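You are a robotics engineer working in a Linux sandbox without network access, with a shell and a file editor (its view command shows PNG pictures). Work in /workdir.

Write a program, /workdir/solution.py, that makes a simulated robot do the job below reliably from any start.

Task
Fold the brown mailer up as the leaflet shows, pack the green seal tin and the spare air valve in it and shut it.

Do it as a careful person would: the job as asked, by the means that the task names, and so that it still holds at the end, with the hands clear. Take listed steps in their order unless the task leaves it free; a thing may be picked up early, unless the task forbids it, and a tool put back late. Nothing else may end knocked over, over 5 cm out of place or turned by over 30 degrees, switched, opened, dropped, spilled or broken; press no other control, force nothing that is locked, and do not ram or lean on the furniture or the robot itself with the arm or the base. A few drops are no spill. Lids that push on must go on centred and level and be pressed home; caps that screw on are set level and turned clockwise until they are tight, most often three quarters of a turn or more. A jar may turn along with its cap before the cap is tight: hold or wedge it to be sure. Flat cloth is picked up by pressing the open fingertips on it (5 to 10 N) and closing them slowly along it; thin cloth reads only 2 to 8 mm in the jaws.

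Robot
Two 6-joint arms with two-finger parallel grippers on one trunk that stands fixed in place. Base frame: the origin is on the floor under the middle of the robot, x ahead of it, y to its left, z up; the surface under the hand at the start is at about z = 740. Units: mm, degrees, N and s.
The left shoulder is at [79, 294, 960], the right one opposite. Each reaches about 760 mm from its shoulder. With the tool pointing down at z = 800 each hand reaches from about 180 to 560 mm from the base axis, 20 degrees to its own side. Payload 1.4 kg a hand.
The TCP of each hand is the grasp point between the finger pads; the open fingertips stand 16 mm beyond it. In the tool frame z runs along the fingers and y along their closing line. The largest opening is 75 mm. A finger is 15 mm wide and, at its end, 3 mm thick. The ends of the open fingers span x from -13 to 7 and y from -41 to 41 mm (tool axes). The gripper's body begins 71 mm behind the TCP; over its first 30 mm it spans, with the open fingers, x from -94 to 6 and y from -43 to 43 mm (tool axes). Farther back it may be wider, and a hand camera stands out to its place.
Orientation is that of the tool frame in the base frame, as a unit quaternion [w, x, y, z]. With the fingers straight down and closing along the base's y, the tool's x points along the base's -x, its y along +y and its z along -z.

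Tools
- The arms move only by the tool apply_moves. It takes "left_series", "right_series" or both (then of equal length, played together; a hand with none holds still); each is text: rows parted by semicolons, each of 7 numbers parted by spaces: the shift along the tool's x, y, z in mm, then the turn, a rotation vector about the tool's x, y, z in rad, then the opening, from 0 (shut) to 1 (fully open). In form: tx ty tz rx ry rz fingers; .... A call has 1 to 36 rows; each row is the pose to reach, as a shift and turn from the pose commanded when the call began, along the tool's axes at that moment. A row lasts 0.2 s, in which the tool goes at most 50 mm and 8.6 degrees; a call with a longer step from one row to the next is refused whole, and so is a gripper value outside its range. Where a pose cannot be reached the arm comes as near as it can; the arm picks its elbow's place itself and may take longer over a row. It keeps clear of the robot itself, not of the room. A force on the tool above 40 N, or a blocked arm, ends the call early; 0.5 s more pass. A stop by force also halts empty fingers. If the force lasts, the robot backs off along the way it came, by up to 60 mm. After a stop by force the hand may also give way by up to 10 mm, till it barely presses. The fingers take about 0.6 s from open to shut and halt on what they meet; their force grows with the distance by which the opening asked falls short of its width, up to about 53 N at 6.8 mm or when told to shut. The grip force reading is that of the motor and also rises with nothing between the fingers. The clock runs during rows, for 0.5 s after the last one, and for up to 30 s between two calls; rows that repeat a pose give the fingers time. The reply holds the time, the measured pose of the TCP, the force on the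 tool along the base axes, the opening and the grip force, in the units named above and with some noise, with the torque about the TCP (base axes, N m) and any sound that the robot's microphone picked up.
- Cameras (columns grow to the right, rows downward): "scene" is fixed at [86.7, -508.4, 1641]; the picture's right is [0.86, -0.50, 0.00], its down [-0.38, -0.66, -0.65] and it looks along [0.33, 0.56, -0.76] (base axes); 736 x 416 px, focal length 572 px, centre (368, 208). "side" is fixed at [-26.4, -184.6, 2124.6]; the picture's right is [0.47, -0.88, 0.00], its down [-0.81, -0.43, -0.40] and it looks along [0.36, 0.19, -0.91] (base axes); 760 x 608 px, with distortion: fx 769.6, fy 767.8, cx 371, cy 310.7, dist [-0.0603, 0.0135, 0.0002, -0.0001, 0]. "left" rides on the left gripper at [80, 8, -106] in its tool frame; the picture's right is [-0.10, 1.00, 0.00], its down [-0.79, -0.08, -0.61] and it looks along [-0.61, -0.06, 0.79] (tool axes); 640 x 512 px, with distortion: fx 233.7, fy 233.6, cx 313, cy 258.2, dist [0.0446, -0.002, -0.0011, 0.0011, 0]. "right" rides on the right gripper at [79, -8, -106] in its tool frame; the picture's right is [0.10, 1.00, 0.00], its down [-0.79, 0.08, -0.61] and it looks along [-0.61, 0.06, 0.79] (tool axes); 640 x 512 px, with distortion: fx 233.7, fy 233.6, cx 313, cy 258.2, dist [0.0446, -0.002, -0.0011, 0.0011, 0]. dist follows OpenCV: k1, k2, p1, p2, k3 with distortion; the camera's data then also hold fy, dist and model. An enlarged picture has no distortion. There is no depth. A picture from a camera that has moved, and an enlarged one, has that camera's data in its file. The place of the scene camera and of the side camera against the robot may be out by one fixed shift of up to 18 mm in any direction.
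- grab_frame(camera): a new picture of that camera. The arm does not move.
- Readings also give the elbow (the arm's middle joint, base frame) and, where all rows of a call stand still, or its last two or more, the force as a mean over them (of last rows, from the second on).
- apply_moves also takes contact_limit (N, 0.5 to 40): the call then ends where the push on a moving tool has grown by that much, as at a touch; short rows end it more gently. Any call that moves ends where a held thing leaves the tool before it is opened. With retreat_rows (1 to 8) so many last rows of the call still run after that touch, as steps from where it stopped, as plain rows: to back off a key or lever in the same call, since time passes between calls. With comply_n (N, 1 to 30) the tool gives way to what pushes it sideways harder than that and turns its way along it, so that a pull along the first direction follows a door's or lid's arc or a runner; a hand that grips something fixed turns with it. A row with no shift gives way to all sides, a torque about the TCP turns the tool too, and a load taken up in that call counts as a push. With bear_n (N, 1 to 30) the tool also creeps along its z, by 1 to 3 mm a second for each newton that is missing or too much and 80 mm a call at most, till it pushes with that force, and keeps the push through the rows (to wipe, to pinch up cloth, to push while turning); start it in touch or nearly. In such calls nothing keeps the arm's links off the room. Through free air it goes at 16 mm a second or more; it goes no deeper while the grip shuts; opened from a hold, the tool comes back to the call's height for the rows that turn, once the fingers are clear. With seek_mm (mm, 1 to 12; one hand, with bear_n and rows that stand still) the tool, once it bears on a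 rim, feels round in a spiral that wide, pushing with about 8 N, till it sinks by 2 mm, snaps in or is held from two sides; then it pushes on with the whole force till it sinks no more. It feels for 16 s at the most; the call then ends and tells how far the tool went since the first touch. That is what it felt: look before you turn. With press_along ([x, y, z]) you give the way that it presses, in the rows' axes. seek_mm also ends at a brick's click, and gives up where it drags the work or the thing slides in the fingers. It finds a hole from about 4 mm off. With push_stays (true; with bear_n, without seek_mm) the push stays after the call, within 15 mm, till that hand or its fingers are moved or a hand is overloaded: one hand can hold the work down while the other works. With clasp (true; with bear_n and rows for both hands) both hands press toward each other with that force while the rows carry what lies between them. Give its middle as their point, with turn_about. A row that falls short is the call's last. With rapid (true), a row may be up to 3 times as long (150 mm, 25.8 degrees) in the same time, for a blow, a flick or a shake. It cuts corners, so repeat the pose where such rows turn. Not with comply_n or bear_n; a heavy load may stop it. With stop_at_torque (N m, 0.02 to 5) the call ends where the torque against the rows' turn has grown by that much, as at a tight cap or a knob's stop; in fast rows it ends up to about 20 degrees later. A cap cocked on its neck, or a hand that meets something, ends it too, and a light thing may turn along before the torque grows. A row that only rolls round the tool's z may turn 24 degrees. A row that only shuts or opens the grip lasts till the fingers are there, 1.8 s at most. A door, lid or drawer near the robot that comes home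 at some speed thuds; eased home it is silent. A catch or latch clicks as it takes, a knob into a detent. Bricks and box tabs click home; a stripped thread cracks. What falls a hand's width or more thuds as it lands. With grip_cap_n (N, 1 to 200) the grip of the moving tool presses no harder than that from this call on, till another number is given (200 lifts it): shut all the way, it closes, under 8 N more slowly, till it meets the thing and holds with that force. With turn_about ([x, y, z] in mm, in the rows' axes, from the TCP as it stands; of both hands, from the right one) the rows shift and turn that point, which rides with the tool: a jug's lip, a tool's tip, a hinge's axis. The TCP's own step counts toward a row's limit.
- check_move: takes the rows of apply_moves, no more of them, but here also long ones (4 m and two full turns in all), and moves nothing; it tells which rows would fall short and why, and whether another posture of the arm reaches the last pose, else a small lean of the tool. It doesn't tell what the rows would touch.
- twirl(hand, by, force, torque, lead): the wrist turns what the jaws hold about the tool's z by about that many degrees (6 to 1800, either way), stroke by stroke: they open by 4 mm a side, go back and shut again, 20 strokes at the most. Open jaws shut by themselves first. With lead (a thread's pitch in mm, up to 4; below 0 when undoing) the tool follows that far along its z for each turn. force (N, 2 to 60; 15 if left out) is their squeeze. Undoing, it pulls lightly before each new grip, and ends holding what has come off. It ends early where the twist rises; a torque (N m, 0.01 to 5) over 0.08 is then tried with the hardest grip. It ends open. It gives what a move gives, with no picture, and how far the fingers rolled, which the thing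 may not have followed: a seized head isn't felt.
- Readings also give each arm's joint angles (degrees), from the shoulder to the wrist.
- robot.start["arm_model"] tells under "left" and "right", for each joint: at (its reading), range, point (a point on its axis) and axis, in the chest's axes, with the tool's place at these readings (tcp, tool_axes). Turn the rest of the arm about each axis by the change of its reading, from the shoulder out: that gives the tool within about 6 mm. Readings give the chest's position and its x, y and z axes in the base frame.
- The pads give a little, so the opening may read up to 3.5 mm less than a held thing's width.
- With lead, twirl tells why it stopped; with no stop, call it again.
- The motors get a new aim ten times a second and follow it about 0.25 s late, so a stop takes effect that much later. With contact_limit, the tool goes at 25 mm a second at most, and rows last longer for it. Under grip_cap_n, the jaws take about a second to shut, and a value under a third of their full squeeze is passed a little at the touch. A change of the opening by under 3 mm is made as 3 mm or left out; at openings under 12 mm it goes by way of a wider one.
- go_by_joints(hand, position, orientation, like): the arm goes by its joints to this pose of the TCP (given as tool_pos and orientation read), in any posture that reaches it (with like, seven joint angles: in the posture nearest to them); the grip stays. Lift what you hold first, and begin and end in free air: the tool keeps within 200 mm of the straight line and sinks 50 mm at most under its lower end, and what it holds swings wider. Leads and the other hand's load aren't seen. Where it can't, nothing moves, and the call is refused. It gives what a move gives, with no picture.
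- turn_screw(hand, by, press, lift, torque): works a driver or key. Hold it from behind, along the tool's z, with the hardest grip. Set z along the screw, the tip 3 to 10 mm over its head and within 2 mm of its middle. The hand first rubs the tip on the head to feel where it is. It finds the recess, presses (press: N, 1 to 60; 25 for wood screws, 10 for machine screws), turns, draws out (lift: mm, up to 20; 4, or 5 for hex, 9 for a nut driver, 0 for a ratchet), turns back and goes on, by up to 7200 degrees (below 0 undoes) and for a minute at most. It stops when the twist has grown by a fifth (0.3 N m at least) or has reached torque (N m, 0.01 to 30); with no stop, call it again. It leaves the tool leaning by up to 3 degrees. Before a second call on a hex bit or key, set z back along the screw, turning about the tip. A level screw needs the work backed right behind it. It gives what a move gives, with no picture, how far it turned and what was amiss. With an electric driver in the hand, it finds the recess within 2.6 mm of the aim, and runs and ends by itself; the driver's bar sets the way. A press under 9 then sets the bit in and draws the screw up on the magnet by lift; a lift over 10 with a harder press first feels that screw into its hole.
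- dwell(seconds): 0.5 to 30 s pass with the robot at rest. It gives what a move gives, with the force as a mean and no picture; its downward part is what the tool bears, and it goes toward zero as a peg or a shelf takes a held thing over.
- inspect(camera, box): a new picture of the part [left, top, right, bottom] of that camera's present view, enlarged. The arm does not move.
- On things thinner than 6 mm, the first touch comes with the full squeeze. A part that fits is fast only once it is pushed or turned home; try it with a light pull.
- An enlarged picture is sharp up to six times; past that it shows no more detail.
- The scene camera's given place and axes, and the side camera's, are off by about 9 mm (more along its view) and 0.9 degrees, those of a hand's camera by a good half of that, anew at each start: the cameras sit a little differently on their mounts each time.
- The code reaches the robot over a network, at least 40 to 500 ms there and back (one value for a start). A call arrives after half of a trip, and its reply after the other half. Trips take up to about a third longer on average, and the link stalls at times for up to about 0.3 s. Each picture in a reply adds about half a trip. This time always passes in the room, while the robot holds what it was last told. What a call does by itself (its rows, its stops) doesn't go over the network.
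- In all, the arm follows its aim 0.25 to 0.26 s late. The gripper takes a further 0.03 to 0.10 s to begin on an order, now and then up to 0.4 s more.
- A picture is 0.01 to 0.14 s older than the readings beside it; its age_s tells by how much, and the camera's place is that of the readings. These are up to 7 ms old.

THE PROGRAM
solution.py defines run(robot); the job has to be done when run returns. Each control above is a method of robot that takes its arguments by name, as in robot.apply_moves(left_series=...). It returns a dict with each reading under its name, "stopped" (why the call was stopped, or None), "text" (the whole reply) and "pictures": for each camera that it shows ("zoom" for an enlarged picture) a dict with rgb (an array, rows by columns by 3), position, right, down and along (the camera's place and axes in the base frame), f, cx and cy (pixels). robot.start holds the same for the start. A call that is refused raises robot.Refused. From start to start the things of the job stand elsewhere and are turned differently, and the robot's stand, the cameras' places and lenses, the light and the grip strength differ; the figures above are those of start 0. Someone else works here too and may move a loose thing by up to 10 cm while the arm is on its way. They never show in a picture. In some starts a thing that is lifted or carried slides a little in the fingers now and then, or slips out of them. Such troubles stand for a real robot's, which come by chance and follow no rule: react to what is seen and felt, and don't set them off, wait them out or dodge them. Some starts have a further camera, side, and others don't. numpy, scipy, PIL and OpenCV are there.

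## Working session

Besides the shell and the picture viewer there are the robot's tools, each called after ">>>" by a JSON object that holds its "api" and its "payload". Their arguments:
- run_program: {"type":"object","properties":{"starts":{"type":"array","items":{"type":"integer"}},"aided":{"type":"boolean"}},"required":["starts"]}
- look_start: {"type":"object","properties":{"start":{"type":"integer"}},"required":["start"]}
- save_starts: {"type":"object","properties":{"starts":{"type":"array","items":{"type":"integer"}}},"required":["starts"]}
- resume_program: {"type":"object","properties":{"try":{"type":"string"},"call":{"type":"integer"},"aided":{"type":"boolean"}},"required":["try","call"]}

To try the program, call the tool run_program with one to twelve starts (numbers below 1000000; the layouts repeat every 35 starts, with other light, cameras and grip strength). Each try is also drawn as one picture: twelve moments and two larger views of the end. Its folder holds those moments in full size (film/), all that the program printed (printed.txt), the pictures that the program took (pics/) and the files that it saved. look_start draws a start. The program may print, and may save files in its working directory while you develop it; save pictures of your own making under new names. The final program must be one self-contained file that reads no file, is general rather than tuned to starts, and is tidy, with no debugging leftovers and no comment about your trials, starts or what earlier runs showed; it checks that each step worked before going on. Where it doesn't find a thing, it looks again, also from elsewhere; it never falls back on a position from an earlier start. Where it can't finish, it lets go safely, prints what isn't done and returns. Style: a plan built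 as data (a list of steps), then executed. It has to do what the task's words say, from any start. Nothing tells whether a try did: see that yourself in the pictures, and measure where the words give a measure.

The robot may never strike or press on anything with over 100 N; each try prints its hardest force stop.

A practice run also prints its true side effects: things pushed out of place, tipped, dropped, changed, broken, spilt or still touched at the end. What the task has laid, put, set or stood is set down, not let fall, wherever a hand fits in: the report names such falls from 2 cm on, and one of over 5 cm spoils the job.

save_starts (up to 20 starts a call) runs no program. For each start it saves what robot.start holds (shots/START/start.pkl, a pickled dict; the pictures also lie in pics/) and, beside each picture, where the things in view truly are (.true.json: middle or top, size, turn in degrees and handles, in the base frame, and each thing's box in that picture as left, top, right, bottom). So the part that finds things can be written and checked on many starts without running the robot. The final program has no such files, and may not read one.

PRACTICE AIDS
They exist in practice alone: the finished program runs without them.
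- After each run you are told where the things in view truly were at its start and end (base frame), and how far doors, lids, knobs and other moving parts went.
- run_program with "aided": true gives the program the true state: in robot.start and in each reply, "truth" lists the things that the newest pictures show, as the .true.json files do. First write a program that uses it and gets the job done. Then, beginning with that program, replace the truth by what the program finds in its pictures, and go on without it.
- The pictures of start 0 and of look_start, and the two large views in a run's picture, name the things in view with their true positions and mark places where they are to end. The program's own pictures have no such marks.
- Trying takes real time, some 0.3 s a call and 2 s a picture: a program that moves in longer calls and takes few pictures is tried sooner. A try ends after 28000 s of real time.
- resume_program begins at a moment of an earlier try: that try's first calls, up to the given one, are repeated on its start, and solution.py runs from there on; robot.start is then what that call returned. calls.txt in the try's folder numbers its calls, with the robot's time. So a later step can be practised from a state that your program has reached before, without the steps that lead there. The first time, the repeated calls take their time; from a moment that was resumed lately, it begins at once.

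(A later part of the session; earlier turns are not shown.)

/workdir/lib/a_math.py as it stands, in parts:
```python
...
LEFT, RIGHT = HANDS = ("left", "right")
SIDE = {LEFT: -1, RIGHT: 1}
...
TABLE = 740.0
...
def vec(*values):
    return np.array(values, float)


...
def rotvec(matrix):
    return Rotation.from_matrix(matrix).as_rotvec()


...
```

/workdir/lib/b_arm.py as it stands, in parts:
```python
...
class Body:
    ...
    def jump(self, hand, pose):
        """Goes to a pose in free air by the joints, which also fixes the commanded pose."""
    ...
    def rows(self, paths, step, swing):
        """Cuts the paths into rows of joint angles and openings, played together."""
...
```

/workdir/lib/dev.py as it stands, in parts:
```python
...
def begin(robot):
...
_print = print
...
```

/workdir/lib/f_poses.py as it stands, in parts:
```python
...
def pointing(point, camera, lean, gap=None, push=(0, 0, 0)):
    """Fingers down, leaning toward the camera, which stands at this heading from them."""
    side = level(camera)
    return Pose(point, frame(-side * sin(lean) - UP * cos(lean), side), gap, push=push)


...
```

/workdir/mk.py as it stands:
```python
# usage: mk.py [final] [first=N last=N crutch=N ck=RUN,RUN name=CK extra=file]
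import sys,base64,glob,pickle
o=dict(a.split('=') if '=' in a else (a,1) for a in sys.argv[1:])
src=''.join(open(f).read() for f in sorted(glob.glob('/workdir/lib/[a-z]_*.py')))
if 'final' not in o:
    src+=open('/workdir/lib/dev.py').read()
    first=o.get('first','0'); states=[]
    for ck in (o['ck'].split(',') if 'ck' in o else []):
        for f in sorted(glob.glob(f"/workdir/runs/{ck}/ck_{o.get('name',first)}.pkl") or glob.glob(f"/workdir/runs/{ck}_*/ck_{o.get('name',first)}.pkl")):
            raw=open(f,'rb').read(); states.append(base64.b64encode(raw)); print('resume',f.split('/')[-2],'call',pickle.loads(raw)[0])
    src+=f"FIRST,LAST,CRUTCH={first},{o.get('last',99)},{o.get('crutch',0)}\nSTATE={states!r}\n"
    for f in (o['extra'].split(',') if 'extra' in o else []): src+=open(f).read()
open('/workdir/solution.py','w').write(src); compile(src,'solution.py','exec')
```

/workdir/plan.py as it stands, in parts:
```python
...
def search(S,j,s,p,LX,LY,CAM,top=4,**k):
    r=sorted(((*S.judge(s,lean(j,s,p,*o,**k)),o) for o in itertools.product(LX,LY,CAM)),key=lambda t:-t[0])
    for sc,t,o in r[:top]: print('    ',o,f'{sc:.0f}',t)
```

```bash
cd /workdir && sed -n 400,800p lib/h_job.py
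```

```text
            middle[1] -= 10
        return middle

    def slider(self, hand, start, end):
        """The most upright fingers that reach both ends of a stroke; None if none do."""
        toward = heading(self.body.arms[hand].shoulder - (start + end) / 2)
        for lean in (0, 4, 8, 12, 16):
            axes = frame(-level(toward) * sin(lean) - UP * cos(lean), level(180 + 10 * SIDE[hand]))
            if all(self.room.clearance(hand, Pose(point + height * UP, axes)) > 10 for point in (start, end) for height in (0, 30)):
                return axes

    def stroke_blank(self, shift, angle):
        """Presses both fingertips on the blank and slides it; where only one reaches, that one draws it along."""
        middle, parts = self.mailer.point(BLANK_MIDDLE), np.linspace(0, 1, 9)
        tracks = {hand: [middle + part * shift + 95 * level((part - 0.5) * angle - 90 * SIDE[hand]) for part in parts] for hand in HANDS}
        axes = {hand: self.slider(hand, track[0], track[-1]) for hand, track in tracks.items()}
        if any(each is None for each in axes.values()):
            track = [middle + 80 * unit(shift) + part * shift for part in parts]
            hand = LEFT if track[4][1] > 0 else RIGHT
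            tracks, axes = {hand: track}, {hand: self.slider(hand, track[0], track[-1])}
            require(axes[hand] is not None, "the blank is out of reach")

        def at(hand, point, height, push=(0, 0, 0)):
            return Pose(point + height * UP, axes[hand], 0, push=push)

        self.move({hand: at(hand, track[0], 30) for hand, track in tracks.items()}, step=35, swing=True)
        self.move({hand: at(hand, track[0], 14) for hand, track in tracks.items()}, step=10)
        self.body.settle(*tracks)
        depth = dict.fromkeys(tracks, 4)
        for _ in range(4):
            self.move({hand: at(hand, track[0], depth[hand], -8 * UP) for hand, track in tracks.items()}, step=7)
            light = [hand for hand in tracks if self.body.force(hand)[2] < 11]
            if not light:
                break
            depth.update({hand: depth[hand] - 2 for hand in light})
        self.move({hand: [at(hand, b, depth[hand], 6 * unit(b - a) - 8 * UP) for a, b in zip(track, track[1:])]
                   + [at(hand, track[-1], 4, -4 * UP)] for hand, track in tracks.items()}, step=7)
        self.move({hand: at(hand, track[-1], 35) for hand, track in tracks.items()}, step=15)

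    def turn_blank(self):
        """Slides and turns the blank till it lies before the robot with its lid to the right."""
        m, goal, share = self.mailer, Mailer(self.stations["blank"]), 0.55
        self.find_blank()
        for _ in range(20):
            rest = wrap(goal.place[2] - m.place[2])
            shift = (self.pivot() if abs(rest) > 25 else goal.point(BLANK_MIDDLE)) - m.point(BLANK_MIDDLE)
            if np.linalg.norm(shift) < 20 and abs(rest) < 6 and m.outline()[0][:, 0].min() > STAND_FRONT + 5:
                return
            if shift[1] < -60:
                shift[0] = min(shift[0], 0)
            distance, yaw = np.linalg.norm(shift), m.place[2]
            angle = np.clip(rest / share, -66, 66) if distance < 60 else 0
            self.stroke_blank(shift * min(1.2, 130 / distance), angle)
            self.find_blank()
            if abs(angle) > 15:
                share = np.clip(wrap(m.place[2] - yaw) / angle, 0.25, 0.9)
        raise Failed("the blank does not follow the fingers")

    def raise_back(self):
        """Pins the back wall and turns the rest of the blank up about its crease."""
        m, body = self.mailer, self.body
        m.tipped = True
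        self.watch(*HANDS)
        self.locate("back")
        self.move({LEFT: lifter(m, -119, 60 + 165 * sin(m.angles["back"])), RIGHT: back_pin(m, 50)}, step=40, swing=True)
        self.move({RIGHT: [back_pin(m, 14), back_pin(m, 3, 4)]}, step=6)
        self.move({RIGHT: back_pin(m, 3, 19)}, step=3)
        for force in (12, 12, 14, 10, 14, 12, 12):
            self.locate("back", doubt=2)
            if m.angles["back"] < 3.5:
                self.pry_front_edge(force)
            elif self.scoop_front_edge():
                break
        else:
            raise Failed("the blank's front edge does not come up")

        def sweep(angle, force=3):
            return lifter_on_arc(m, angle, np.interp(angle, (90, 135), (85, 66)),
                                 np.interp(angle, (60, 90, 135), (52, 35, 12)), along=force, lean=15)

        self.move({LEFT: [lifter_on_arc(m, 45, 105, 55, along=2, lean=15), lifter_on_arc(m, 65, 88, 52, along=2, lean=15)]}, step=12)
        self.move({LEFT: [sweep(angle) for angle in np.linspace(90, 133, 4)]}, step=15)
        body.wait(3)
        self.move({LEFT: [sweep(angle, 0) for angle in np.linspace(130, 70, 4)] + [lifter(m, -100, 120, 20)]}, step=20)
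        pin = back_pin(m, 3)
        self.move({RIGHT: [pin, pin.moved(3 * UP - 12 * pin.R[:, 2], 12), pin.moved(8 * UP - 30 * pin.R[:, 2], 20)]}, step=6)
        self.move({LEFT: lifter(m, -180, 150, 10), RIGHT: back_pin(m, 130, y=150, lean=25)}, step=25)
        m.angles["back"] = 78
        self.watch(*HANDS)
        self.locate("back")
        require(m.angles["back"] > 55, "the base does not stay up")

    def pry_front_edge(self, force):
        """Lifts the front edge by the friction of a pad that pushes against it, so that it stays off the table."""
        m = self.mailer

        def flat(y, height, inward=0, press=0):
            return lifter(m, y, height, 8, inward, press, gap=70)

        def lifted(angle, push, radius=164.3):
            return lifter_on_arc(m, angle, radius, 8 + 0.8 * angle, push, floor=self.floor, gap=70)

        self.move({LEFT: [flat(-124, 25), flat(-124, 10)]}, step=10)
        self.body.settle(LEFT)
        free = self.body.force(LEFT)[2]
        for height in (-2, -4, -6, -8, -10):
            self.move({LEFT: flat(-124, height, press=2)}, step=6)
            if self.body.force(LEFT)[2] > free + 4:
                break
        self.floor = m.local(self.body.pose(LEFT).tip)[2]
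        self.move({LEFT: [flat(-113, self.floor - 2, 3, 4), flat(-113, self.floor - 3, force, 7), lifted(2, force)]}, step=3)
        self.move({LEFT: [lifted(angle, force) for angle in (8, 15, 22, 29, 36)]}, step=6)
        self.move({LEFT: [lifted(26, 6), lifted(16, 3), lifted(12, 0, 182)]}, step=10)

    def scoop_front_edge(self):
        """Slips a slanting fingertip under the raised edge and lifts it; tells whether the blank came along."""
        m, floor = self.mailer, self.floor + 5

        def lifted(angle, radius, pitch, radial=0, along=0):
            return lifter_on_arc(m, angle, radius, pitch, radial, along, pitch - 55 if pitch > 55 else 0, floor)

        self.move({LEFT: lifter(m, -140, 30, 30)}, step=15, hold=2)
        self.move({LEFT: [lifter(m, -130, floor + 8, 45), lifter(m, -122, floor, 45, 0, 1)]}, step=8)
        self.move({LEFT: [lifter(m, -104, floor, 45, 3, 1), lifted(8, 154, 55, 3), lifted(20, 150, 65, 2, 1), lifted(34, 138, 65, 1, 2)]}, step=6)
        m.angles["back"] = 34
        self.locate("back", doubt=2)
        if m.angles["back"] < 24:
            self.move({LEFT: lifted(25, 190, 45)}, step=15)
        return m.angles["back"] >= 24

    def raise_front(self):
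        """Takes the front wall, brings the base down under it and creases it."""
        m, hand = self.mailer, RIGHT
        self.watch(*HANDS)
        self.locate("back")

        def grip(angle, tipped=0, **more):
            return front_grip(m, hand, angle, tipped=tipped, **more)

        tipped = m.angles["back"]
        self.move({hand: grip(tipped, tipped, gap=50, up=100)}, step=25, swing=True)
        self.move({hand: grip(tipped, tipped, gap=50)}, step=20)
        self.body.settle(hand)
        self.move({hand: grip(tipped, tipped, gap=0)}, hold=3, grip_cap_n=FULL_GRIP)
        require(1 < self.body.gap(hand) < 5, "the front wall is not in the jaws")
        self.move({hand: [grip(90 - 4 * part, tipped * part) for part in np.linspace(1, 0, 7)[1:]]}, step=15)
        m.tipped = False
        self.move({hand: [grip(angle, press=4) for angle in (100, 112, 124, 136, 147)]}, step=10)
        self.body.wait(8)
        self.move({hand: [grip(angle, press=2) for angle in (130, 115, 100)] + [grip(HELD_FRONT, press=6)]}, step=15)
        m.angles.update(front=HELD_FRONT, back=62)
        self.locate("back")
        self.attach(hand)
        self.carry(LEFT, 30)

    def fold_ears(self, hand):
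        m = self.mailer
        self.present(hand)

        def front(angle, radius=37, height=36, force=0):
            return ear_pusher(m, hand, -1, angle, np.interp(angle, (0, 90), (12, 0)), 0, radius, height, force)

        def back_from_behind(angle):
            forward = np.interp(angle, (0, 60), (10, 25))
            return ear_pusher(m, hand, 1, angle, forward, -95, 22 + 6 * sin(angle), 22 + 10 * sin(angle), 3.5)

        def back(angle, radius=31, force=0):
            return ear_pusher(m, hand, 1, angle, np.interp(angle, (20, 90), (38, 21)), 9, radius, 28, force)

        self.move({hand: front(-25, height=90)}, step=35, swing=True)
        self.move({hand: [front(-25)] + [front(angle, force=2) for angle in range(0, 141, 20)] + [front(168, force=4)]}, step=12)
        self.body.wait(5)
        self.move({hand: [front(130), front(100), front(65), front(55, 70, 70)]}, step=20)
        m.angles[hand + " front ear"] = 95
        self.follow()
        self.move({hand: [leaning(m, hand, (x, y, 22), 48, 10, -90) for x, y in ((185, 20), (170, 92), (112, 92))]}, step=20)
        self.move({hand: [back_from_behind(angle) for angle in range(0, 91, 18)]}, step=12)
        self.follow()
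        self.move({hand: [leaning(m, hand, (165, 15, 40), 48, 30, -95), leaning(m, hand, (150, 48, 30), 48, 38, 5)]
                   + [back(angle, force=2.5) for angle in range(22, 163, 20)] + [back(180, force=4.5)]}, step=12)
        self.body.wait(7)
        self.move({hand: [back(135, 26), back(100, 24), leaning(m, hand, (150, 20, 70), 48, 21, 10)]}, step=20)
        m.angles.update({hand + " back ear": 92, "back": 62})
        self.watch(hand)
        self.locate("back")

    def pinch_ears(self, hand, y, height, back=90):
        """Shuts the jaws on what stands of the ears at this spot."""
        m = self.mailer
        self.move({hand: ear_grip(m, hand, y - 10, 90, 44, back=back)}, step=30, swing=True)
        self.move({hand: ear_grip(m, hand, y, height, 44, back=back)}, step=12, grip_cap_n=FULL_GRIP)
        self.move({hand: ear_grip(m, hand, y, height, 16, back=back)}, hold=1)
        self.body.settle(hand)
        self.move({hand: ear_grip(m, hand, y, height, back=back)}, hold=3)
        require(1 < self.body.gap(hand) < 5, "the ear is not in the jaws")

    def square_walls(self, hand):
        """One hand draws the back wall upright by its ear; the other pinches both its ears, which holds both walls upright."""
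        m, other = self.mailer, OTHER[hand]
        self.present(hand)
        back = m.angles["back"]
        self.pinch_ears(hand, 20, 38, back)
        self.move({hand: [ear_grip(m, hand, 20, 38, back=angle, press=2) for angle in np.linspace(back, 88, 4)[1:]]}, step=5)
        m.angles["back"] = 87
        self.release_front()
        self.attach(hand)
        self.watch(other)
        for _ in range(3):
            self.locate("back")
            short = 87 - m.angles["back"]
            if abs(short) < 1.3:
                break
            self.move({hand: self.body.aimed(hand).turned(m.point(BACK_CREASE), about(m.axes[:, 0], short), push=(0, 0, -2))}, step=5)
            self.attach(hand)
        self.pinch_ears(other, 9, 26)
        self.move({other: self.body.pose(other).moved(push=(0, 0, -3))}, step=5)
        self.release_side(hand)
        self.attach(other)
        self.watch(hand)
        self.locate("back")
        require(m.angles["back"] > 84, "the back wall is not upright")

    def raise_side(self, hand):
        """Lifts the box to get a fingertip under the side flap, and pushes the flap upright."""
        m, other = self.mailer, OTHER[hand]
        held = self.body.aimed(other)
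        self.move({hand: straddle(m, hand, 250, 70, 52), other: held.moved(42 * UP)}, step=30, swing=True)
        self.move({hand: straddle(m, hand, 240, 12, 52)}, step=15)
        self.body.settle(hand)
        self.move({hand: straddle(m, hand, 200, 12, 52)}, step=10)
        self.move({hand: side_raiser(m, hand, 11, 52, 0, 1), other: held.moved(10 * UP)}, step=7)
        self.move({hand: side_raiser(m, hand, 15, 52, 0, 1), other: held}, step=3)
        self.move({hand: [side_raiser(m, hand, *row) for row in SIDE_RAISING]}, step=10)

    def roll_side(self, hand):
        """Rolls the inner wall over the ears and down."""
        m = self.mailer
        self.move({hand: [side_roller(m, hand, *row) for row in SIDE_ROLLING]}, step=7)
        m.angles.update({hand + " outer": 89, hand + " top": 90, hand + " inner": 12, hand + " front ear": 89, hand + " back ear": 89})
        self.locate()
        for row in SIDE_SETTING:
            self.move({hand: side_roller(m, hand, *row)}, step=4)

    def click_side(self, hand):
        """Squeezes the inner wall against the outer one, and strokes it down in a slackening grip till its tab clicks."""
        m, body, clicks = self.mailer, self.body, self.body.clicks

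        def grip(height, gap=0, press=0):
            return side_grip(m, hand, height, gap, press, 30, -12)

        for _ in range(7):
            self.move({hand: grip(31, 20)}, step=5, hold=1, grip_cap_n=FULL_GRIP)
            self.move({hand: grip(35)}, step=2, hold=3)
            for squeeze, height in ((16, 28), (10, 24), (7, 20), (4, 17)):
                if body.clicks == clicks and 6 < body.gap(hand) < 12:
                    self.move({hand: grip(height, press=7)}, step=1.5, hold=3, grip_cap_n=squeeze)
            if body.clicks > clicks:
                self.move({hand: body.pose(hand).moved(gap=30)}, hold=3, grip_cap_n=FULL_GRIP)
                m.angles.update({hand + " outer": 90, hand + " top": 85, hand + " inner": 95, "front": 89, "back": 90})
                return self.locked.append(hand)
        raise Failed("the side wall's tab has not clicked")

    def lock_side(self, hand):
        self.present(hand)
        self.raise_side(hand)
        self.roll_side(hand)

    def finish_side(self, hand):
        other = OTHER[hand]
        self.click_side(hand)
        if len(self.locked) == 1:
            held = self.holder
            self.hold_side(hand, near=True)
            held, self.holder = self.holder, held
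            self.release_side(other)
            self.holder = held
            self.watch(other)
            self.locate()
        else:
            self.move({hand: self.body.aimed(hand).moved(self.mailer.axes @ (0, -42, 75))}, step=20)
            self.carry("wings")
            self.release_side(other)

    def hold_lid(self, hand):
        """Pinches lid and flap together at their crease, and leans on the box through them."""
        m = self.mailer
        self.bring("wings", "lid")
        self.move({hand: lid_grip(m, hand, 0, 50, 100, 45, 36)}, step=30, swing=True)
        self.move({hand: lid_grip(m, hand, 0, -8, 55, 35, 36)}, step=15)
        self.body.settle(hand)
        self.move({hand: lid_grip(m, hand, 0, -8, 55, 35, 0)}, hold=3, grip_cap_n=FULL_GRIP)
        require(1 < self.body.gap(hand) < 5, "the lid is not in the jaws")
        self.move({hand: lid_grip(m, hand, 0, -8, 55, 35, press=7)}, step=5)
        self.attach(hand)

    def fold_wing(self, hand):
        m, other = self.mailer, OTHER[hand]
        self.hold_lid(other)
        self.move({hand: wing_pusher(m, hand, 0, 90, 28)}, step=30, swing=True)
        self.follow()
        self.move({hand: wing_pusher(m, hand, 0, behind=28)}, step=15)
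        self.move({hand: [wing_pusher(m, hand, angle, force=3) for angle in range(0, 161, 20)]}, step=10)
        self.body.wait(5)
        self.move({hand: [wing_pusher(m, hand, angle) for angle in (130, 100, 70)] + [wing_pusher(m, hand, 50, 80)]}, step=15)
        self.follow()
        self.holder = None
        self.move({other: lid_grip(m, other, 0, -8, 55, 35)}, step=5)
        self.move({other: lid_grip(m, other, 0, -8, 55, 35, 30)}, hold=2)
        self.move({other: [lid_grip(m, other, 0, 50, 100, 45), lid_grip(m, other, 0, 40, 170, 45)]}, step=25)
        m.angles[hand + " wing"] = 90
        self.watch(*HANDS)
        self.locate(hand + " wing")
        require(m.angles[hand + " wing"] > 84, "the wing springs back too far")

    def fold_flap(self, hand):
        m = self.mailer
        self.bring("flap", "lid", "flap")

        def grip(angle, gap=None, press=0, up=24, x=30):
            return lid_grip(m, hand, angle, up, x, 30, gap, press)

        start = max(m.angles["flap"], 0)
        self.move({hand: grip(start, 36, up=65, x=70)}, step=30, swing=True)
        self.move({hand: grip(start, 36)}, step=15)
        self.body.settle(hand)
        self.move({hand: grip(start, 0)}, hold=3, grip_cap_n=FULL_GRIP)
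        require(1 < self.body.gap(hand) < 5, "the flap is not in the jaws")
        self.move({hand: [grip(angle, press=8) for angle in np.linspace(start, 80, 5)]}, step=10)
        self.body.wait(3)
        self.move({hand: [grip(65, press=4), grip(50, press=2)]}, step=10)
        self.move({hand: grip(50, 24)}, hold=2)
        self.move({hand: grip(50, up=80, x=62)}, step=20)
        m.angles["flap"] = 46
        self.watch(hand)
        self.locate("lid", "flap")
        require(m.angles["flap"] > 30, "the flap springs back too far")

    def tuck_flap(self, hand):
        """Wedges lid and flap in the jaws, and swings them down till the flap is behind the front wall."""
        m, body = self.mailer, self.body
        m.angles.update(lid=min(m.angles["lid"], 20), flap=min(m.angles["flap"], 60))
        self.watch(*HANDS)
        self.locate("lid", "flap")
        lid, flap = m.angles["lid"], m.angles["flap"]
        self.move({hand: roof_grip(m, hand, lid, flap, 44, above=25)}, step=25, swing=True)
        self.move({hand: roof_grip(m, hand, lid, flap, 44, above=4)}, step=10)
        body.settle(hand)
        self.move({hand: [roof_grip(m, hand, max(lid, row[0]), *row[1:], press=4)
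                          for row in ((2, 68, 46), (4, 88, 48), (8, 105, 44), (14, 120))]}, step=6)
        m.angles.update(lid=24, flap=115)
        for enough in (111, 109, 107, 107):
            self.move({hand: body.aimed(hand).moved(gap=body.gap(hand) - 4, push=(0, 0, -4))}, hold=2)
            self.locate("lid", "flap")
            if m.angles["flap"] > enough:
                break
            self.move({hand: roof_grip(m, hand, m.angles["lid"], 122, press=5)}, step=4)
            m.angles.update(lid=m.angles["lid"] + 8, flap=118)
        else:
            raise Failed("the flap does not bend far enough to pass the front wall")
        pose, hinge, lid, gap = body.pose(hand), m.point(LID_CREASE), m.angles["lid"], body.gap(hand)
        self.move({hand: [pose.turned(hinge, about(m.axes[:, 0], angle - lid), push=(0, 0, -3))
                          for angle in np.linspace(lid, 66, 6)[1:]]}, step=6)
        self.move({hand: [lid_pusher(m, hand, *row) for row in (
            (71, (66 - lid) / 2, gap, 3), (75, 5, gap + 2, 3), (82, 0, 44, 4), (90, 0, 48, 6))]}, step=5, hold=2)
        self.move({hand: body.aimed(hand).moved(60 * UP)}, step=15)
        m.angles.update(lid=84, flap=90)
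        self.watch(hand)
        self.locate("lid", "flap")
        require(m.angles["lid"] > 70 and m.angles["flap"] > 80, "the flap is not behind the front wall")

    def press_lid(self, hand):
        m = self.mailer
        self.watch(*HANDS)
        self.locate("lid")

        def at(height, press=0):
            return m.tool(hand, (0, -25, height), (-0.4, 0.2, -1), (1, -1, 0), 0, (0, 0, -press))

        self.move({hand: at(125)}, step=25, swing=True)
        self.move({hand: [at(68, 2), at(64, 5)]}, step=6, hold=2)
        self.move({hand: at(130)}, step=15)
        m.angles.update(lid=90, flap=89)
        self.watch(hand)
        self.body.wait(3)
        self.locate("lid")
        require(m.angles["lid"] > LID_SHUT - 2, "the lid does not stay shut")
```

```bash
cd /workdir && cat lib/dev.py && cat t4.py && cat sm.py && cat dry.py
```

```text
# ---------------------------------------------------------------- development only
import pickle, base64, inspect, time, traceback
np.set_printoptions(precision=1, suppress=True, linewidth=200)
TN = {'front wall': 'front', 'back wall': 'back', 'tuck flap': 'flap', 'green seal tin': 'tin', 'spare air valve': 'valve'}
def short(n):
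    n = n.replace('brown mailer ', '')
    return TN.get(n, n.replace(' wall top', ' top').replace(' lid wing', ' wing').replace(' wall', ''))
def abbr(n): return ''.join(w[0] for w in n.split()).upper() if ' ' in n else n
class Spy:
    """wraps the robot: counts calls, keeps the truth, says when rows fall short"""
    def __init__(s, robot, calls=0):
        s.r = robot; s.start = robot.start; s.Refused = robot.Refused; s.truth = {}; s.when = {}; s.calls = calls; s.grabs = 0; s.clock = 0; s.keep(robot.start)
    def keep(s, r):
        for t in r.get('truth') or []: s.truth[short(t['name'])] = t; s.when[short(t['name'])] = s.calls
        s.clock = r.get('clock', s.clock)
        return r
    def __getattr__(s, name):
        def call(**kw):
            s.calls += 1; s.grabs += name == 'grab_frame'
            r = s.keep(getattr(s.r, name)(**kw))
            if r.get('stopped'): log('   STOP', caller(), r['stopped'][:110])
            if name == 'apply_moves' and 'short' in r['text']: log('   SHORT', caller(), [l for l in r['text'].split('\n') if 'short' in l][0][:160])
            for l in r.get('text', '').split('\n'):
                if 'heard' in l.lower(): log('   HEAR', caller(), l[:100])
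            return r
        return call
    def fresh(s, n): return s.when.get(n, -99) >= s.calls - 2
    def angles(s): return {n: t['now'] for n, t in s.truth.items() if n in PANELS and s.fresh(n)}
    def place(s, tipped):
        if tipped:
            t = s.truth['back']; yaw = heading(t['axis']); return vec(*(vec(*t['pivot']) - 51.5 * level(yaw + 90))[:2], yaw)
        t = s.truth['brown mailer']; return vec(*t['centre'][:2], t['yaw'])
SPY = None; LOG = []; RECORDS = []
def log(*a):
    LOG.append(f'{SPY.calls:4d} {SPY.clock:4.0f} ' + ' '.join(str(x) for x in a)); open('log.txt', 'w').write('\n'.join(LOG) + '\n')
def caller():
    f = inspect.currentframe().f_back
    while f:
        if isinstance(f.f_locals.get('self'), Job) and f.f_code.co_name not in ('locate', 'watch'): return f'{f.f_code.co_name}:{f.f_lineno}'
        f = f.f_back
_rows = Body.rows
def rows_checked(self, paths, step, swing):
    rows = _rows(self, paths, step, swing)
    for h, row in rows.items():
        Q = np.array([q for q, *_ in row]); sl = np.minimum(Q - JOINT_LOW, JOINT_HIGH - Q)
        if sl.min() < 0: log('   LIMIT', caller(), h, 'joint', sl.min(0).argmin() + 1, Q[sl.min(1).argmin()])
    return rows
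Body.rows = rows_checked
_look = Eyes.look
def look_noted(self, hand):
    v = _look(self, hand); v.call, v.hand = SPY.grabs, hand; return v
Eyes.look = look_noted
_fit = fit_mailer
def fit_mailer(views, guess, loose, *more):
    rec = dict(where=caller(), views=[(v.call, v.hand, v.place, v.q, v.doubt) for v in views], guess=flat(guess), loose=loose, more=more, holder=JOB.holder)
    import copy; rec = copy.deepcopy(rec); RECORDS.append(rec)
    if SPY.truth: rec.update(place=SPY.place(guess.tipped), angles=SPY.angles(), tilt=SPY.truth['brown mailer']['tilt'], z=SPY.truth['brown mailer']['centre'][2])
    pickle.dump(RECORDS, open('locates.pkl', 'wb'))
    m, mis = _fit(views, guess, loose, *more)
    if not SPY.truth:
        log(' loc', rec['where'], m.place.round().astype(int), ' '.join(f'{abbr(n)}={m.angles[n]:.0f}' for n in loose), f'mis {mis:.2f}', 'BAD' * (mis > 0.07)); return m, mis
    d = m.place - rec['place']; d[2] = wrap(d[2]); A = rec['angles']
    if 'gauge' not in JOB.__dict__ and mis < 0.04: JOB.gauge = d.copy()
    d = d - JOB.__dict__.get('gauge', 0)
    bad = np.linalg.norm(d[:2]) > 7 or abs(d[2]) > 3 or any(abs(m.angles[n] - A[n]) > 7 for n in loose if n in A) or mis > 0.07
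    log(' loc', rec['where'], rec['place'].round().astype(int), 'err', d.round().astype(int), ' '.join(f'{abbr(n)}={a:.0f}' + (f'({m.angles[n] - a:+.0f})' if n in loose else '') for n, a in A.items() if n in loose or n in ("front",) and a > 5 or abs(a - m.angles[n]) > 3 + 7 * (n[-3:] in ('top', 'ner'))),
        f'tilt {rec["tilt"]}' if rec['tilt'] > 2 and not guess.tipped else '', f'mis {mis:.2f}', 'BAD' if bad else '')
    return m, mis
_find = Job.find
def find_noted(self, name):
    r = _find(self, name)
    if name in SPY.truth: t = SPY.truth[name]; log(' find', name, t['centre'][:2], 'err', r[0] - t['centre'][:2], f"{wrap(2 * (r[1] - t['yaw'])) / 2:.0f}" if name == VALVE else '')
    else: log(' find', name, r[0], round(r[1]))
    return r
Job.find = find_noted
def flat(o):
    if isinstance(o, (Job, Body, Arm, Eyes, Mailer, Pose, Room)): return ('obj', type(o).__name__, {k: flat(v) for k, v in o.__dict__.items() if k not in ('robot', 'move') and not (k == 'arms' and isinstance(o, Room)) and not (k == 'body' and isinstance(o, Eyes))})
    if isinstance(o, dict): return {k: flat(v) for k, v in o.items() if k not in ('pictures', 'truth')}
    return o
def unflat(o):
    if isinstance(o, tuple) and len(o) == 3 and isinstance(o[0], str) and o[0] == 'obj':
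        c = globals()[o[1]]; x = c.__new__(c); x.__dict__.update({k: unflat(v) for k, v in o[2].items()}); return x
    if isinstance(o, dict): return {k: unflat(v) for k, v in o.items()}
    return o
def checkpoint(name):
    pickle.dump((SPY.calls, flat(JOB)), open(f'ck_{name}.pkl', 'wb'))
def begin(robot):
    global SPY, JOB
    if STATE:
        calls, state = min((pickle.loads(base64.b64decode(s)) for s in STATE), key=lambda s: sum(np.abs(vec(*s[1][2]['body'][2]['reply'][h + '_tool_pos']) - robot.start[h + '_tool_pos']).sum() for h in HANDS) + abs(s[1][2]['body'][2]['reply']['clock'] - robot.start['clock'])); SPY = Spy(robot, calls); JOB = unflat(state)
        for o, fresh in ((JOB, Job(SPY)),):
            for k, v in fresh.__dict__.items(): o.__dict__.setdefault(k, v)
            for h in HANDS:
                for k, v in fresh.body.arms[h].__dict__.items(): o.body.arms[h].__dict__.setdefault(k, v)
            for k, v in fresh.body.__dict__.items(): o.body.__dict__.setdefault(k, v)
        JOB.body.robot = SPY; JOB.eyes.body = JOB.body; JOB.move = JOB.body.move
        if JOB.room: JOB.room.arms = JOB.body.arms; JOB.stations = {n: JOB.room.station(n) for n in STATIONS}
    else:
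        SPY = Spy(robot); JOB = Job(SPY)
    return JOB
TRACE = set()
_move = Body.move
def move_traced(self, paths, *a, **k):
    _move(self, paths, *a, **k); c = caller()
    if c and c.split(':')[0] in TRACE and inspect.currentframe().f_back.f_code.co_name != 'settle':
        if TRACE_PIC: SPY.grab_frame(camera=TRACE_PIC)
        st(c, *TRACE_NAMES)
Body.move = move_traced; TRACE_PIC = None; TRACE_NAMES = ()
_print = print
def print(*a):
    _print(*a); log('PRINT', *a)
def run(robot):
    job = begin(robot)
    for number, step in list(enumerate(PLAN))[FIRST:LAST]:
        checkpoint(number); log(f'== {number} {step.name}')
        try: ok = carry_out(step, job, robot.Refused)
        except Exception: print(traceback.format_exc()[-700:]); return
        if not ok: print('NOT DONE', number, step.name); return
        if number == 0: log(' miss', job.eyes.miss, 'room', job.room.edge, job.room.corner, heading(job.room.leaflet_axes[:, 1]) - 90, [p.round().astype(int).tolist() for p in job.stations.values()], 'blank', job.mailer.place, SPY.place(False) if SPY.truth else '', job.seen, [SPY.truth.get('leaflet', {}).get(k) for k in ('centre', 'yaw')])
    checkpoint(min(LAST, len(PLAN))); print('DONE', f'{SPY.clock:.0f}s')
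def st(tag, *names, pic=None):
    b, m = JOB.body, JOB.mailer
    if pic: SPY.grab_frame(camera=pic)
    F = lambda h: (vec(*b.reply[h + '_wrist_force']) @ m.axes).round().astype(int)
    log(f'   {tag}:', *[f"{h[0]} {m.local(b.pose(h).tip).round().astype(int)} F{F(h)} g{b.gap(h):.0f}" for h in HANDS], *[f"{abbr(n)}={SPY.truth[n]['now']:.0f}" for n in names if n in SPY.truth],
        *([m.local(vec(*SPY.truth['brown mailer']['centre'])).round(), f"{wrap(SPY.truth['brown mailer']['yaw'] - m.place[2]):.0f} tilt {SPY.truth['brown mailer']['tilt']}"] if pic else []))
SIDEN = lambda h: (h + ' outer', h + ' top', h + ' inner', h + ' front ear', h + ' back ear', 'front', 'back')
from L import *
arms={h:Arm(h) for h in HANDS}
for e,x,y,f in ((150,435,130,-9),(156,500,126,5),(189,474,172,-3),(166,489,229,15),(181,473,226,9),(192,538,102,-1),(246,602,177,14),(249,590,249,0),(297,620,130,0),(345,684,220,3)):
    R=Room(arms,e,vec(x,y,TABLE),f); t0=time.time(); out=[]
    for n in STATIONS:
        p=R.station(n); out.append(f'{p.round().astype(int)}{R.spare(n,p).min():.0f}')
    print((e,x,y,f),*out,f'{time.time()-t0:.1f}')
# usage: sm.py RUN : the troubles of each try
import sys,glob,re
for d in sorted(glob.glob(f'runs/{sys.argv[1]}*')):
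    L=open(d+'/log.txt').read().split('\n'); out=[]; step=''
    for l in L:
        l=re.sub(r' +',' ',l).replace('[ ','[').strip()
        if ' == ' in l: step=l.split(' == ')[1].split()[0]+'@'+l.split()[0]; continue
        if any(k in l for k in ('STOP','PRINT','SHORT','LIMIT','FITFAIL','thud','crack')) or ('BAD' in l and len(sys.argv)>2):
            l=re.sub(r' [LR][FB]E=(89|9[012])| [LR]O=90| [LR]T=8\d(\(.\d+\))?| [LR]I=(9\d|10\d)| \(the readings.*| [0-9.]+s','',l)
            out.append(f'  [{step}] {l[:170]}')
    print(d.split('/')[1],f"bad {sum('BAD' in l for l in L)}"); print('\n'.join(out[:int(sys.argv[2]) if len(sys.argv)>2 else 8]))
# development: plays the plan kinematically and reports tight clearances.  usage: dry.py first last layouts...
exec(open('/workdir/L.py').read())
import inspect
from clear import cloud, cKDTree
import os; ONLY=os.environ.get('ONLY','').split()
first,last=int(sys.argv[1]),int(sys.argv[2])
SRC=''.join(open(f).read() for f in sorted(glob.glob('/workdir/lib/[a-z]_*.py'))).split('\n')
def require(c,t): pass
def panel_cloud(name):
    o=np.array(PANELS[name][3],np.float32); g=np.stack(np.meshgrid(np.arange(o[:,0].min(),o[:,0].max()+.1,3),np.arange(o[:,1].min(),o[:,1].max()+.1,3)),-1).reshape(-1,2)
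    g=g[[cv2.pointPolygonTest(o,(float(a),float(b)),False)>=0 for a,b in g]]; g=np.r_[g,o,RIMS[name][0,:,:2]]
    return np.c_[g,np.zeros(len(g))]
TREE={n:cKDTree(panel_cloud(n)) for n in PANELS}
def frames(m):
    F={None:(m.axes,m.point((0,0,1.5)))}; angles={**m.angles,'base':m.angles['back']*m.tipped}
    for name,(parent,hinge,axis,_) in PANELS.items():
        (R,p),hinge,fold=F[parent],vec(*hinge,0),about((*axis,0),angles[name]); F[name]=R@fold,p+R@(hinge-fold@hinge)
    return F
def panel_gap(P,only=None):
    best=(1e9,None,0)
    for name,(R,p) in frames(J.mailer).items():
        if name is None or (only and name not in only): continue
        d=TREE[name].query((P-p)@R,distance_upper_bound=30)[0]-1.5; i=d.argmin()
        if d[i]<best[0]: best=(d[i],name,i)
    return best
def leaf_gap(P): return Room(None,0,*ROOMS[n][1:]).leaflet_gap(P).min()
def setreply(b,h):
    arm=b.arms[h]; p,R=arm.forward(arm.aim); x,y,z,w=Rotation.from_matrix(R).as_quat()
    b.reply[h+'_tool_pos']=p; b.reply[h+'_orientation']=[w,x,y,z]; b.reply[h+'_finger_gap']=max(8,75*arm.opening); b.reply['stopped']=None
def flatcloud(arm,q,opening):
    c=cloud(arm,*arm.true_pose(q),5*round(15*opening)); return np.concatenate(list(c.values())),np.concatenate([[k]*len(v) for k,v in c.items()])
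def where():
    return [f for f in inspect.stack() if isinstance(f.frame.f_locals.get('self'),Job) and f.filename=='lib']
def play(self,sent,options):
    n=len(next(iter(sent.values()))); worst={}; M=J.mailer; fr=where(); fn=fr[0].function
    def note(k,v,lim,txt):
        if v<lim and v<worst.get(k,(1e9,))[0]: worst[k]=(v,txt)
    still={h:flatcloud(a,a.aim,a.opening) for h,a in self.arms.items() if h not in sent}
    for i in sorted(set(range(n-1,-1,-2))):
        C=dict(still)
        for h,row in sent.items():
            _,op,q,lead,push=row[i]; C[h]=P,K=flatcloud(self.arms[h],q,op)
            sl=np.minimum(q-JOINT_LOW,JOINT_HIGH-q); note(h[0]+'J',sl.min(),3,f'J{sl.argmin()+1} row {i}/{n}')
            m=K!='finger'; j=P[m,2].argmin(); note(h[0]+'table',P[m,2][j]-TABLE,12,K[m][j]); note(h[0]+'tipz',P[~m,2].min()-TABLE,-3,'')
            low=(P[:,2]<930)&(K!='fore')
            if low.any(): note(h[0]+'trunk',P[low,0].min()-150,15,'')
            note(h[0]+'leaf',leaf_gap(P),25,'')
            if M is not None and J.holder and J.holder[0]==h and not J.locked and i==n-1 and fn not in ("carry","crease_side"):
                d,name,j=panel_gap(P,(h+" outer",h+" inner")); note(h[0]+"flap",d,10,f"{K[j]}-{name}")
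            if M is None or (J.holder and J.holder[0]==h) or fn in ('carry',): continue
            if SWING[0]:
                d,name,j=panel_gap(P); note(h[0]+'swing',d,12,f'{K[j]}-{name} row {i}/{n}')
            elif i==n-1:
                d,name,j=panel_gap(P[m]); note(h[0]+'panel',d,6,f'{K[m][j]}-{name}')
            if M.angles['back']>45 and M.angles['lid']<10 and not M.tipped and fn not in ('hold_lid','fold_wing','fold_flap','tuck_flap'):
                d,name,j=panel_gap(P,('lid','flap','left wing','right wing')); note(h[0]+'lid',d,8,f'{K[j]}-{name} row {i}/{n}')
        d,j=cKDTree(C['left'][0]).query(C['right'][0],distance_upper_bound=60); k=d.argmin()
        if d[k]<60: note('hands',d[k],25,f"{C['left'][1][j[k]]}-{C['right'][1][k]} row {i}/{n}")
    for h,row in sent.items():
        arm=self.arms[h]; arm.command,arm.opening,arm.aim,arm.lead,arm.push=row[-1]; setreply(self,h)
    ROWS[0]+=n+3; L=fr[0].frame.f_locals
    if fn=='stroke_blank' and '35) for' in SRC[fr[0].lineno-1] and not SWING[0]:
        mid=L['middle']+.9*L['shift']; M.place[2]=wrap(M.place[2]+.85*L['angle']*(len(sent)==2)); M.place[:2]=(mid-M.axes@BLANK_MIDDLE)[:2]
    if fn=='pry_front_edge': M.angles['back']=5
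    if fn=='click_side' and 'squeeze' in L: self.clicks+=1
    if ONLY: worst={k:v for k,v in worst.items() if any(o in k for o in ONLY)}
    if worst: print('  ',STEP[0],'<'.join(f'{f.function}:{f.lineno}' for f in fr[:2]),'; '.join(f'{k} {v:.0f} {t}' for k,(v,t) in worst.items()))
Body.play=play; _move=Body.move; SWING=[0]; STEP=[0]
def move(self,paths,step=25,swing=False,hold=0,**o): SWING[0]=swing; _move(self,paths,step,swing,hold,**o)
Body.move=move
def jump(self,h,pose):
    arm=self.arms[h]; arm.aim=arm.motors(pose.p,pose.R); setreply(self,h); self.resync(h)
Body.jump=jump; Body.wait=lambda s,t: ROWS.__setitem__(0,ROWS[0]+5*t)
class V:
    card=table=0
    def from_above(s,*a): return [0]
Eyes.look=Eyes.grab=lambda s,h:V(); Eyes.find_mount=Eyes.sight_blank=lambda *a:True; Eyes.miss=[]
def locate(self,*loose,**k):
    self.follow()
    if self.holder: self.attach(self.holder[0])
Job.locate=locate
def match_blank(e,y): return (J.mailer or Mailer([*T['brown mailer']['centre'][:2],T['brown mailer']['yaw']])),1
real_table=find_table
def find_table(v): return EDGE
ROOMS=pickle.load(open('/workdir/rooms.pkl','rb'))
for n,v in {2:(500,126,5),8:(435,130,-9),11:(489,229,15),18:(538,102,-1),12:(557,233,3),20:(473,226,9),21:(552,233,6),34:(491,192,0),0:(602,177,14),22:(660,330,0),23:(504,220,-6),29:(620,130,0),32:(680,240,0),25:(660,268,-3),26:(620,130,15),4:(480,230,0)}.items(): ROOMS[n]=(0,vec(*v[:2],TABLE),v[2])
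def find_leaflet(v,e): return ROOMS[n][1:]
ITEM={}
PACKED=set()
def find_thing(v,name):
    fr=where()[0]
    if fr.function=='look_into_box':
        if (n,name) not in PACKED: PACKED.add((n,name)); return None
        c=J.mailer.point(vec(SIDE[CARRIER[name]]*30,-20 if (n,name,2) not in PACKED else 0,0))[:2]; PACKED.add((n,name,2))
        return Sighting(c,0,True,0,c+26*vec((1,0),(-1,0),(0,1),(0,-1)))
    if fr.function=='find' and J.seen.get(name): ITEM[name]=J.seen[name][0],(ITEM[name][1] if np.linalg.norm(J.seen[name][0]-ITEM[name][0])<1 else 0)
    return Sighting(*ITEM[name],True,0,None)
Body.force=lambda s,h: vec(0,0,15)
class Fake: Refused=Failed
_np_sort=np.sort
for n in map(int,sys.argv[3:]):
    s,T=shot(n); Fake.start=s; ROWS=[0]; LEAF=T.get('leaflet'); EDGE=_edge=None
    EDGE=real_table([View(s['pictures'][c]) for c in ('scene','left','right')])
    for name,k in ((TIN,'green seal tin'),(VALVE,'spare air valve')): ITEM[name]=(vec(*T[k]['centre'][:2]),T[k]['yaw']) if k in T else (vec(400,-450),0)
    print('layout',n,'edge',EDGE,ITEM,ROOMS[n][1:])
    J=Job(Fake); J.body.reply=dict(s); J.eyes.sightings=[]
    for i,st in enumerate(PLAN[:last]):
        STEP[0]=i
        if i<first: 
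            import io,contextlib
            with contextlib.redirect_stdout(io.StringIO()): st.action(J,*st.arguments)
        else: st.action(J,*st.arguments)
    print('   time',round(ROWS[0]*0.2))
```

```bash
cd /workdir && ls runs | tail -30 && grep -n "robot's body\|out of reach" -r runs/130_*/log.txt | cut -c1-260 | head -40
```

```text
122_start2
123_start16
124_start12
125_start12
126_start12
127_start10
128_start12
129_start12
130_start10
130_start11
130_start12
130_start13
130_start14
130_start16
130_start17
130_start18
130_start19
130_start2
130_start20
130_start8
131_start18
132_start19
133_start16
134_start8
135_start2
136_start2
137_start2
138_start2
139_start2
140_start2
runs/130_start10/log.txt:27: 102  184    SHORT let_go:1218 right hand out of reach, approached as far as the arm can: row 1 (row 1: joint 3, 4 at its end (1 is at the shoulder); short by 15.0 mm and 4.0 degrees)
runs/130_start10/log.txt:29: 104  187    SHORT let_go:1220 right hand out of reach, approached as far as the arm can: row 1 (row 1: joint 3, 4 at its end (1 is at the shoulder); short by 13.0 mm and 1.0 degrees)
runs/130_start11/log.txt:63: 432  731    SHORT put_in:1365 left hand out of reach, approached as far as the arm can: row 5 (row 5: the arm would meet the robot's body; short by 9.0 mm and 4.0 degrees)
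runs/130_start11/log.txt:66: 435  736    SHORT put_in:1369 left hand out of reach, approached as far as the arm can: row 8 (row 8: the arm would meet the robot's body; short by 9.0 mm and 0.0 degrees)
runs/130_start11/log.txt:67: 436  736    SHORT put_in:1370 left hand out of reach, approached as far as the arm can: row 1 (row 1: the arm would meet the robot's body; short by 33.0 mm and 4.0 degrees)
runs/130_start11/log.txt:68: 440  740    SHORT set_down:1305 left hand out of reach, approached as far as the arm can: row 1 (row 1: the arm would meet the robot's body; short by 5.0 mm and 0.0 degrees)
runs/130_start11/log.txt:69: 442  743    SHORT put_in:1372 left hand out of reach, approached as far as the arm can: row 1 (row 1: the arm would meet the robot's body; short by 19.0 mm and 0.0 degrees)
runs/130_start11/log.txt:73: 479  794    SHORT put_in:1365 left hand out of reach, approached as far as the arm can: row 11 (row 11: the arm would meet the robot's body; short by 7.0 mm and 8.0 degrees)
runs/130_start11/log.txt:76: 482  800    SHORT put_in:1369 left hand out of reach, approached as far as the arm can: row 13 (row 13: the arm would meet the robot's body; short by 12.0 mm and 0.0 degrees)
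runs/130_start11/log.txt:77: 487  806    SHORT set_down:1305 left hand out of reach, approached as far as the arm can: row 3 (row 3: the arm would meet the robot's body; short by 6.0 mm and 0.0 degrees)
runs/130_start11/log.txt:81: 527  862    SHORT put_in:1365 left hand out of reach, approached as far as the arm can: row 11 (row 11: the arm would meet the robot's body; short by 6.0 mm and 4.0 degrees)
runs/130_start11/log.txt:84: 530  868    SHORT put_in:1369 left hand out of reach, approached as far as the arm can: row 14 (row 14: the arm would meet the robot's body; short by 18.0 mm and 0.0 degrees)
runs/130_start11/log.txt:85: 535  873    SHORT set_down:1305 left hand out of reach, approached as far as the arm can: row 1 (row 1: the arm would meet the robot's body; short by 7.0 mm and 0.0 degrees)
runs/130_start11/log.txt:89: 574  927    SHORT put_in:1365 left hand out of reach, approached as far as the arm can: row 10 (row 10: the arm would meet the robot's body; short by 3.0 mm and 2.0 degrees)
runs/130_start11/log.txt:92: 577  931    SHORT put_in:1369 left hand out of reach, approached as far as the arm can: row 1 (row 1: the arm would meet the robot's body; short by 19.0 mm and 1.0 degrees)
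runs/130_start11/log.txt:93: 578  932    SHORT put_in:1370 left hand out of reach, approached as far as the arm can: row 1 (row 1: the arm would meet the robot's body; short by 21.0 mm and 3.0 degrees)
runs/130_start11/log.txt:94: 582  935    SHORT set_down:1305 left hand out of reach, approached as far as the arm can: row 1 (row 1: the arm would meet the robot's body; short by 5.0 mm and 0.0 degrees)
runs/130_start11/log.txt:95: 586  943    SHORT look_into_box:1350 left hand out of reach, approached as far as the arm can: row 10 (row 10: the arm would meet the other arm; short by 7.0 mm and 0.0 degrees)
runs/130_start8/log.txt:29: 231  317    SHORT scoop_front_edge:1513 left hand out of reach, approached as far as the arm can: row 1 (row 1: the arm would meet the robot's body; short by 6.0 mm and 4.0 degrees)
runs/130_start8/log.txt:30: 232  318    SHORT scoop_front_edge:1514 left hand out of reach, approached as far as the arm can: row 2 (row 2: the arm would meet the robot's body; short by 11.0 mm and 0.0 degrees)
runs/130_start8/log.txt:32: 235  320    SHORT raise_back:1476 left hand out of reach, approached as far as the arm can: row 1 (row 1: the arm would meet the robot's body; short by 13.0 mm and 3.0 degrees)
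runs/130_start8/log.txt:34: 236  322    SHORT raise_back:1477 left hand out of reach, approached as far as the arm can: row 7 (row 7: the arm would meet the robot's body; short by 9.0 mm and 4.0 degrees)
runs/130_start8/log.txt:43: 266  370    SHORT let_go:1220 right hand out of reach, approached as far as the arm can: row 5 (row 5: joint 4 at its end (1 is at the shoulder); short by 16.0 mm and 0.0 degrees)
```

```bash
cd /workdir && cat > x/probe.py <<'EOF'

def run(robot):
    job = begin(robot); b = job.body; out = []
    for hand in HANDS:
        s = -SIDE[hand]
        for camera, lean in ((180, 30), (192, 30), (180, 0), (170, 30)):
            for height in (40, 90):
                line = []
                for y in (50, 110, 170, 230, 290, 350):
                    if hand == RIGHT and (camera, lean) != (192, 30): continue
                    far = pointing(vec(430, s * y, TABLE + 120), camera, lean)
                    try: b.jump(hand, far)
                    except robot.Refused: line.append(None); continue
                    p0, R0 = b.arms[hand].command; rows = []; xs = np.arange(430, 150, -8)
                    for x in xs:
                        P = pointing(vec(x, s * y, TABLE + height), camera, lean)
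                        rows.append(' '.join(f'{v:.4f}' for v in (*(R0.T @ (P.p - p0)), *rotvec(R0.T @ P.R), 0.7)))
                    r = robot.check_move(**{hand + '_series': '; '.join(rows)})
                    t = r['text']
                    import re
                    mm = re.search(r'rows? (\d+)[^:]*: ([^;]*);', t)
                    if not out and not line: _print(t[:700])
                    line.append((int(xs[int(mm.group(1)) - 1]), mm.group(2)[-10:]) if mm else t[:80])
                if line: out.append((hand, camera, lean, height, line)); _print(hand, camera, lean, height, line)
        b.jump(hand, pointing(vec(320, s * 400, TABLE + 200), 180, 5))
    pickle.dump(out, open('probe.pkl', 'wb'))
EOF
python3 mk.py extra=x/probe.py
```

```text
(no output)
```

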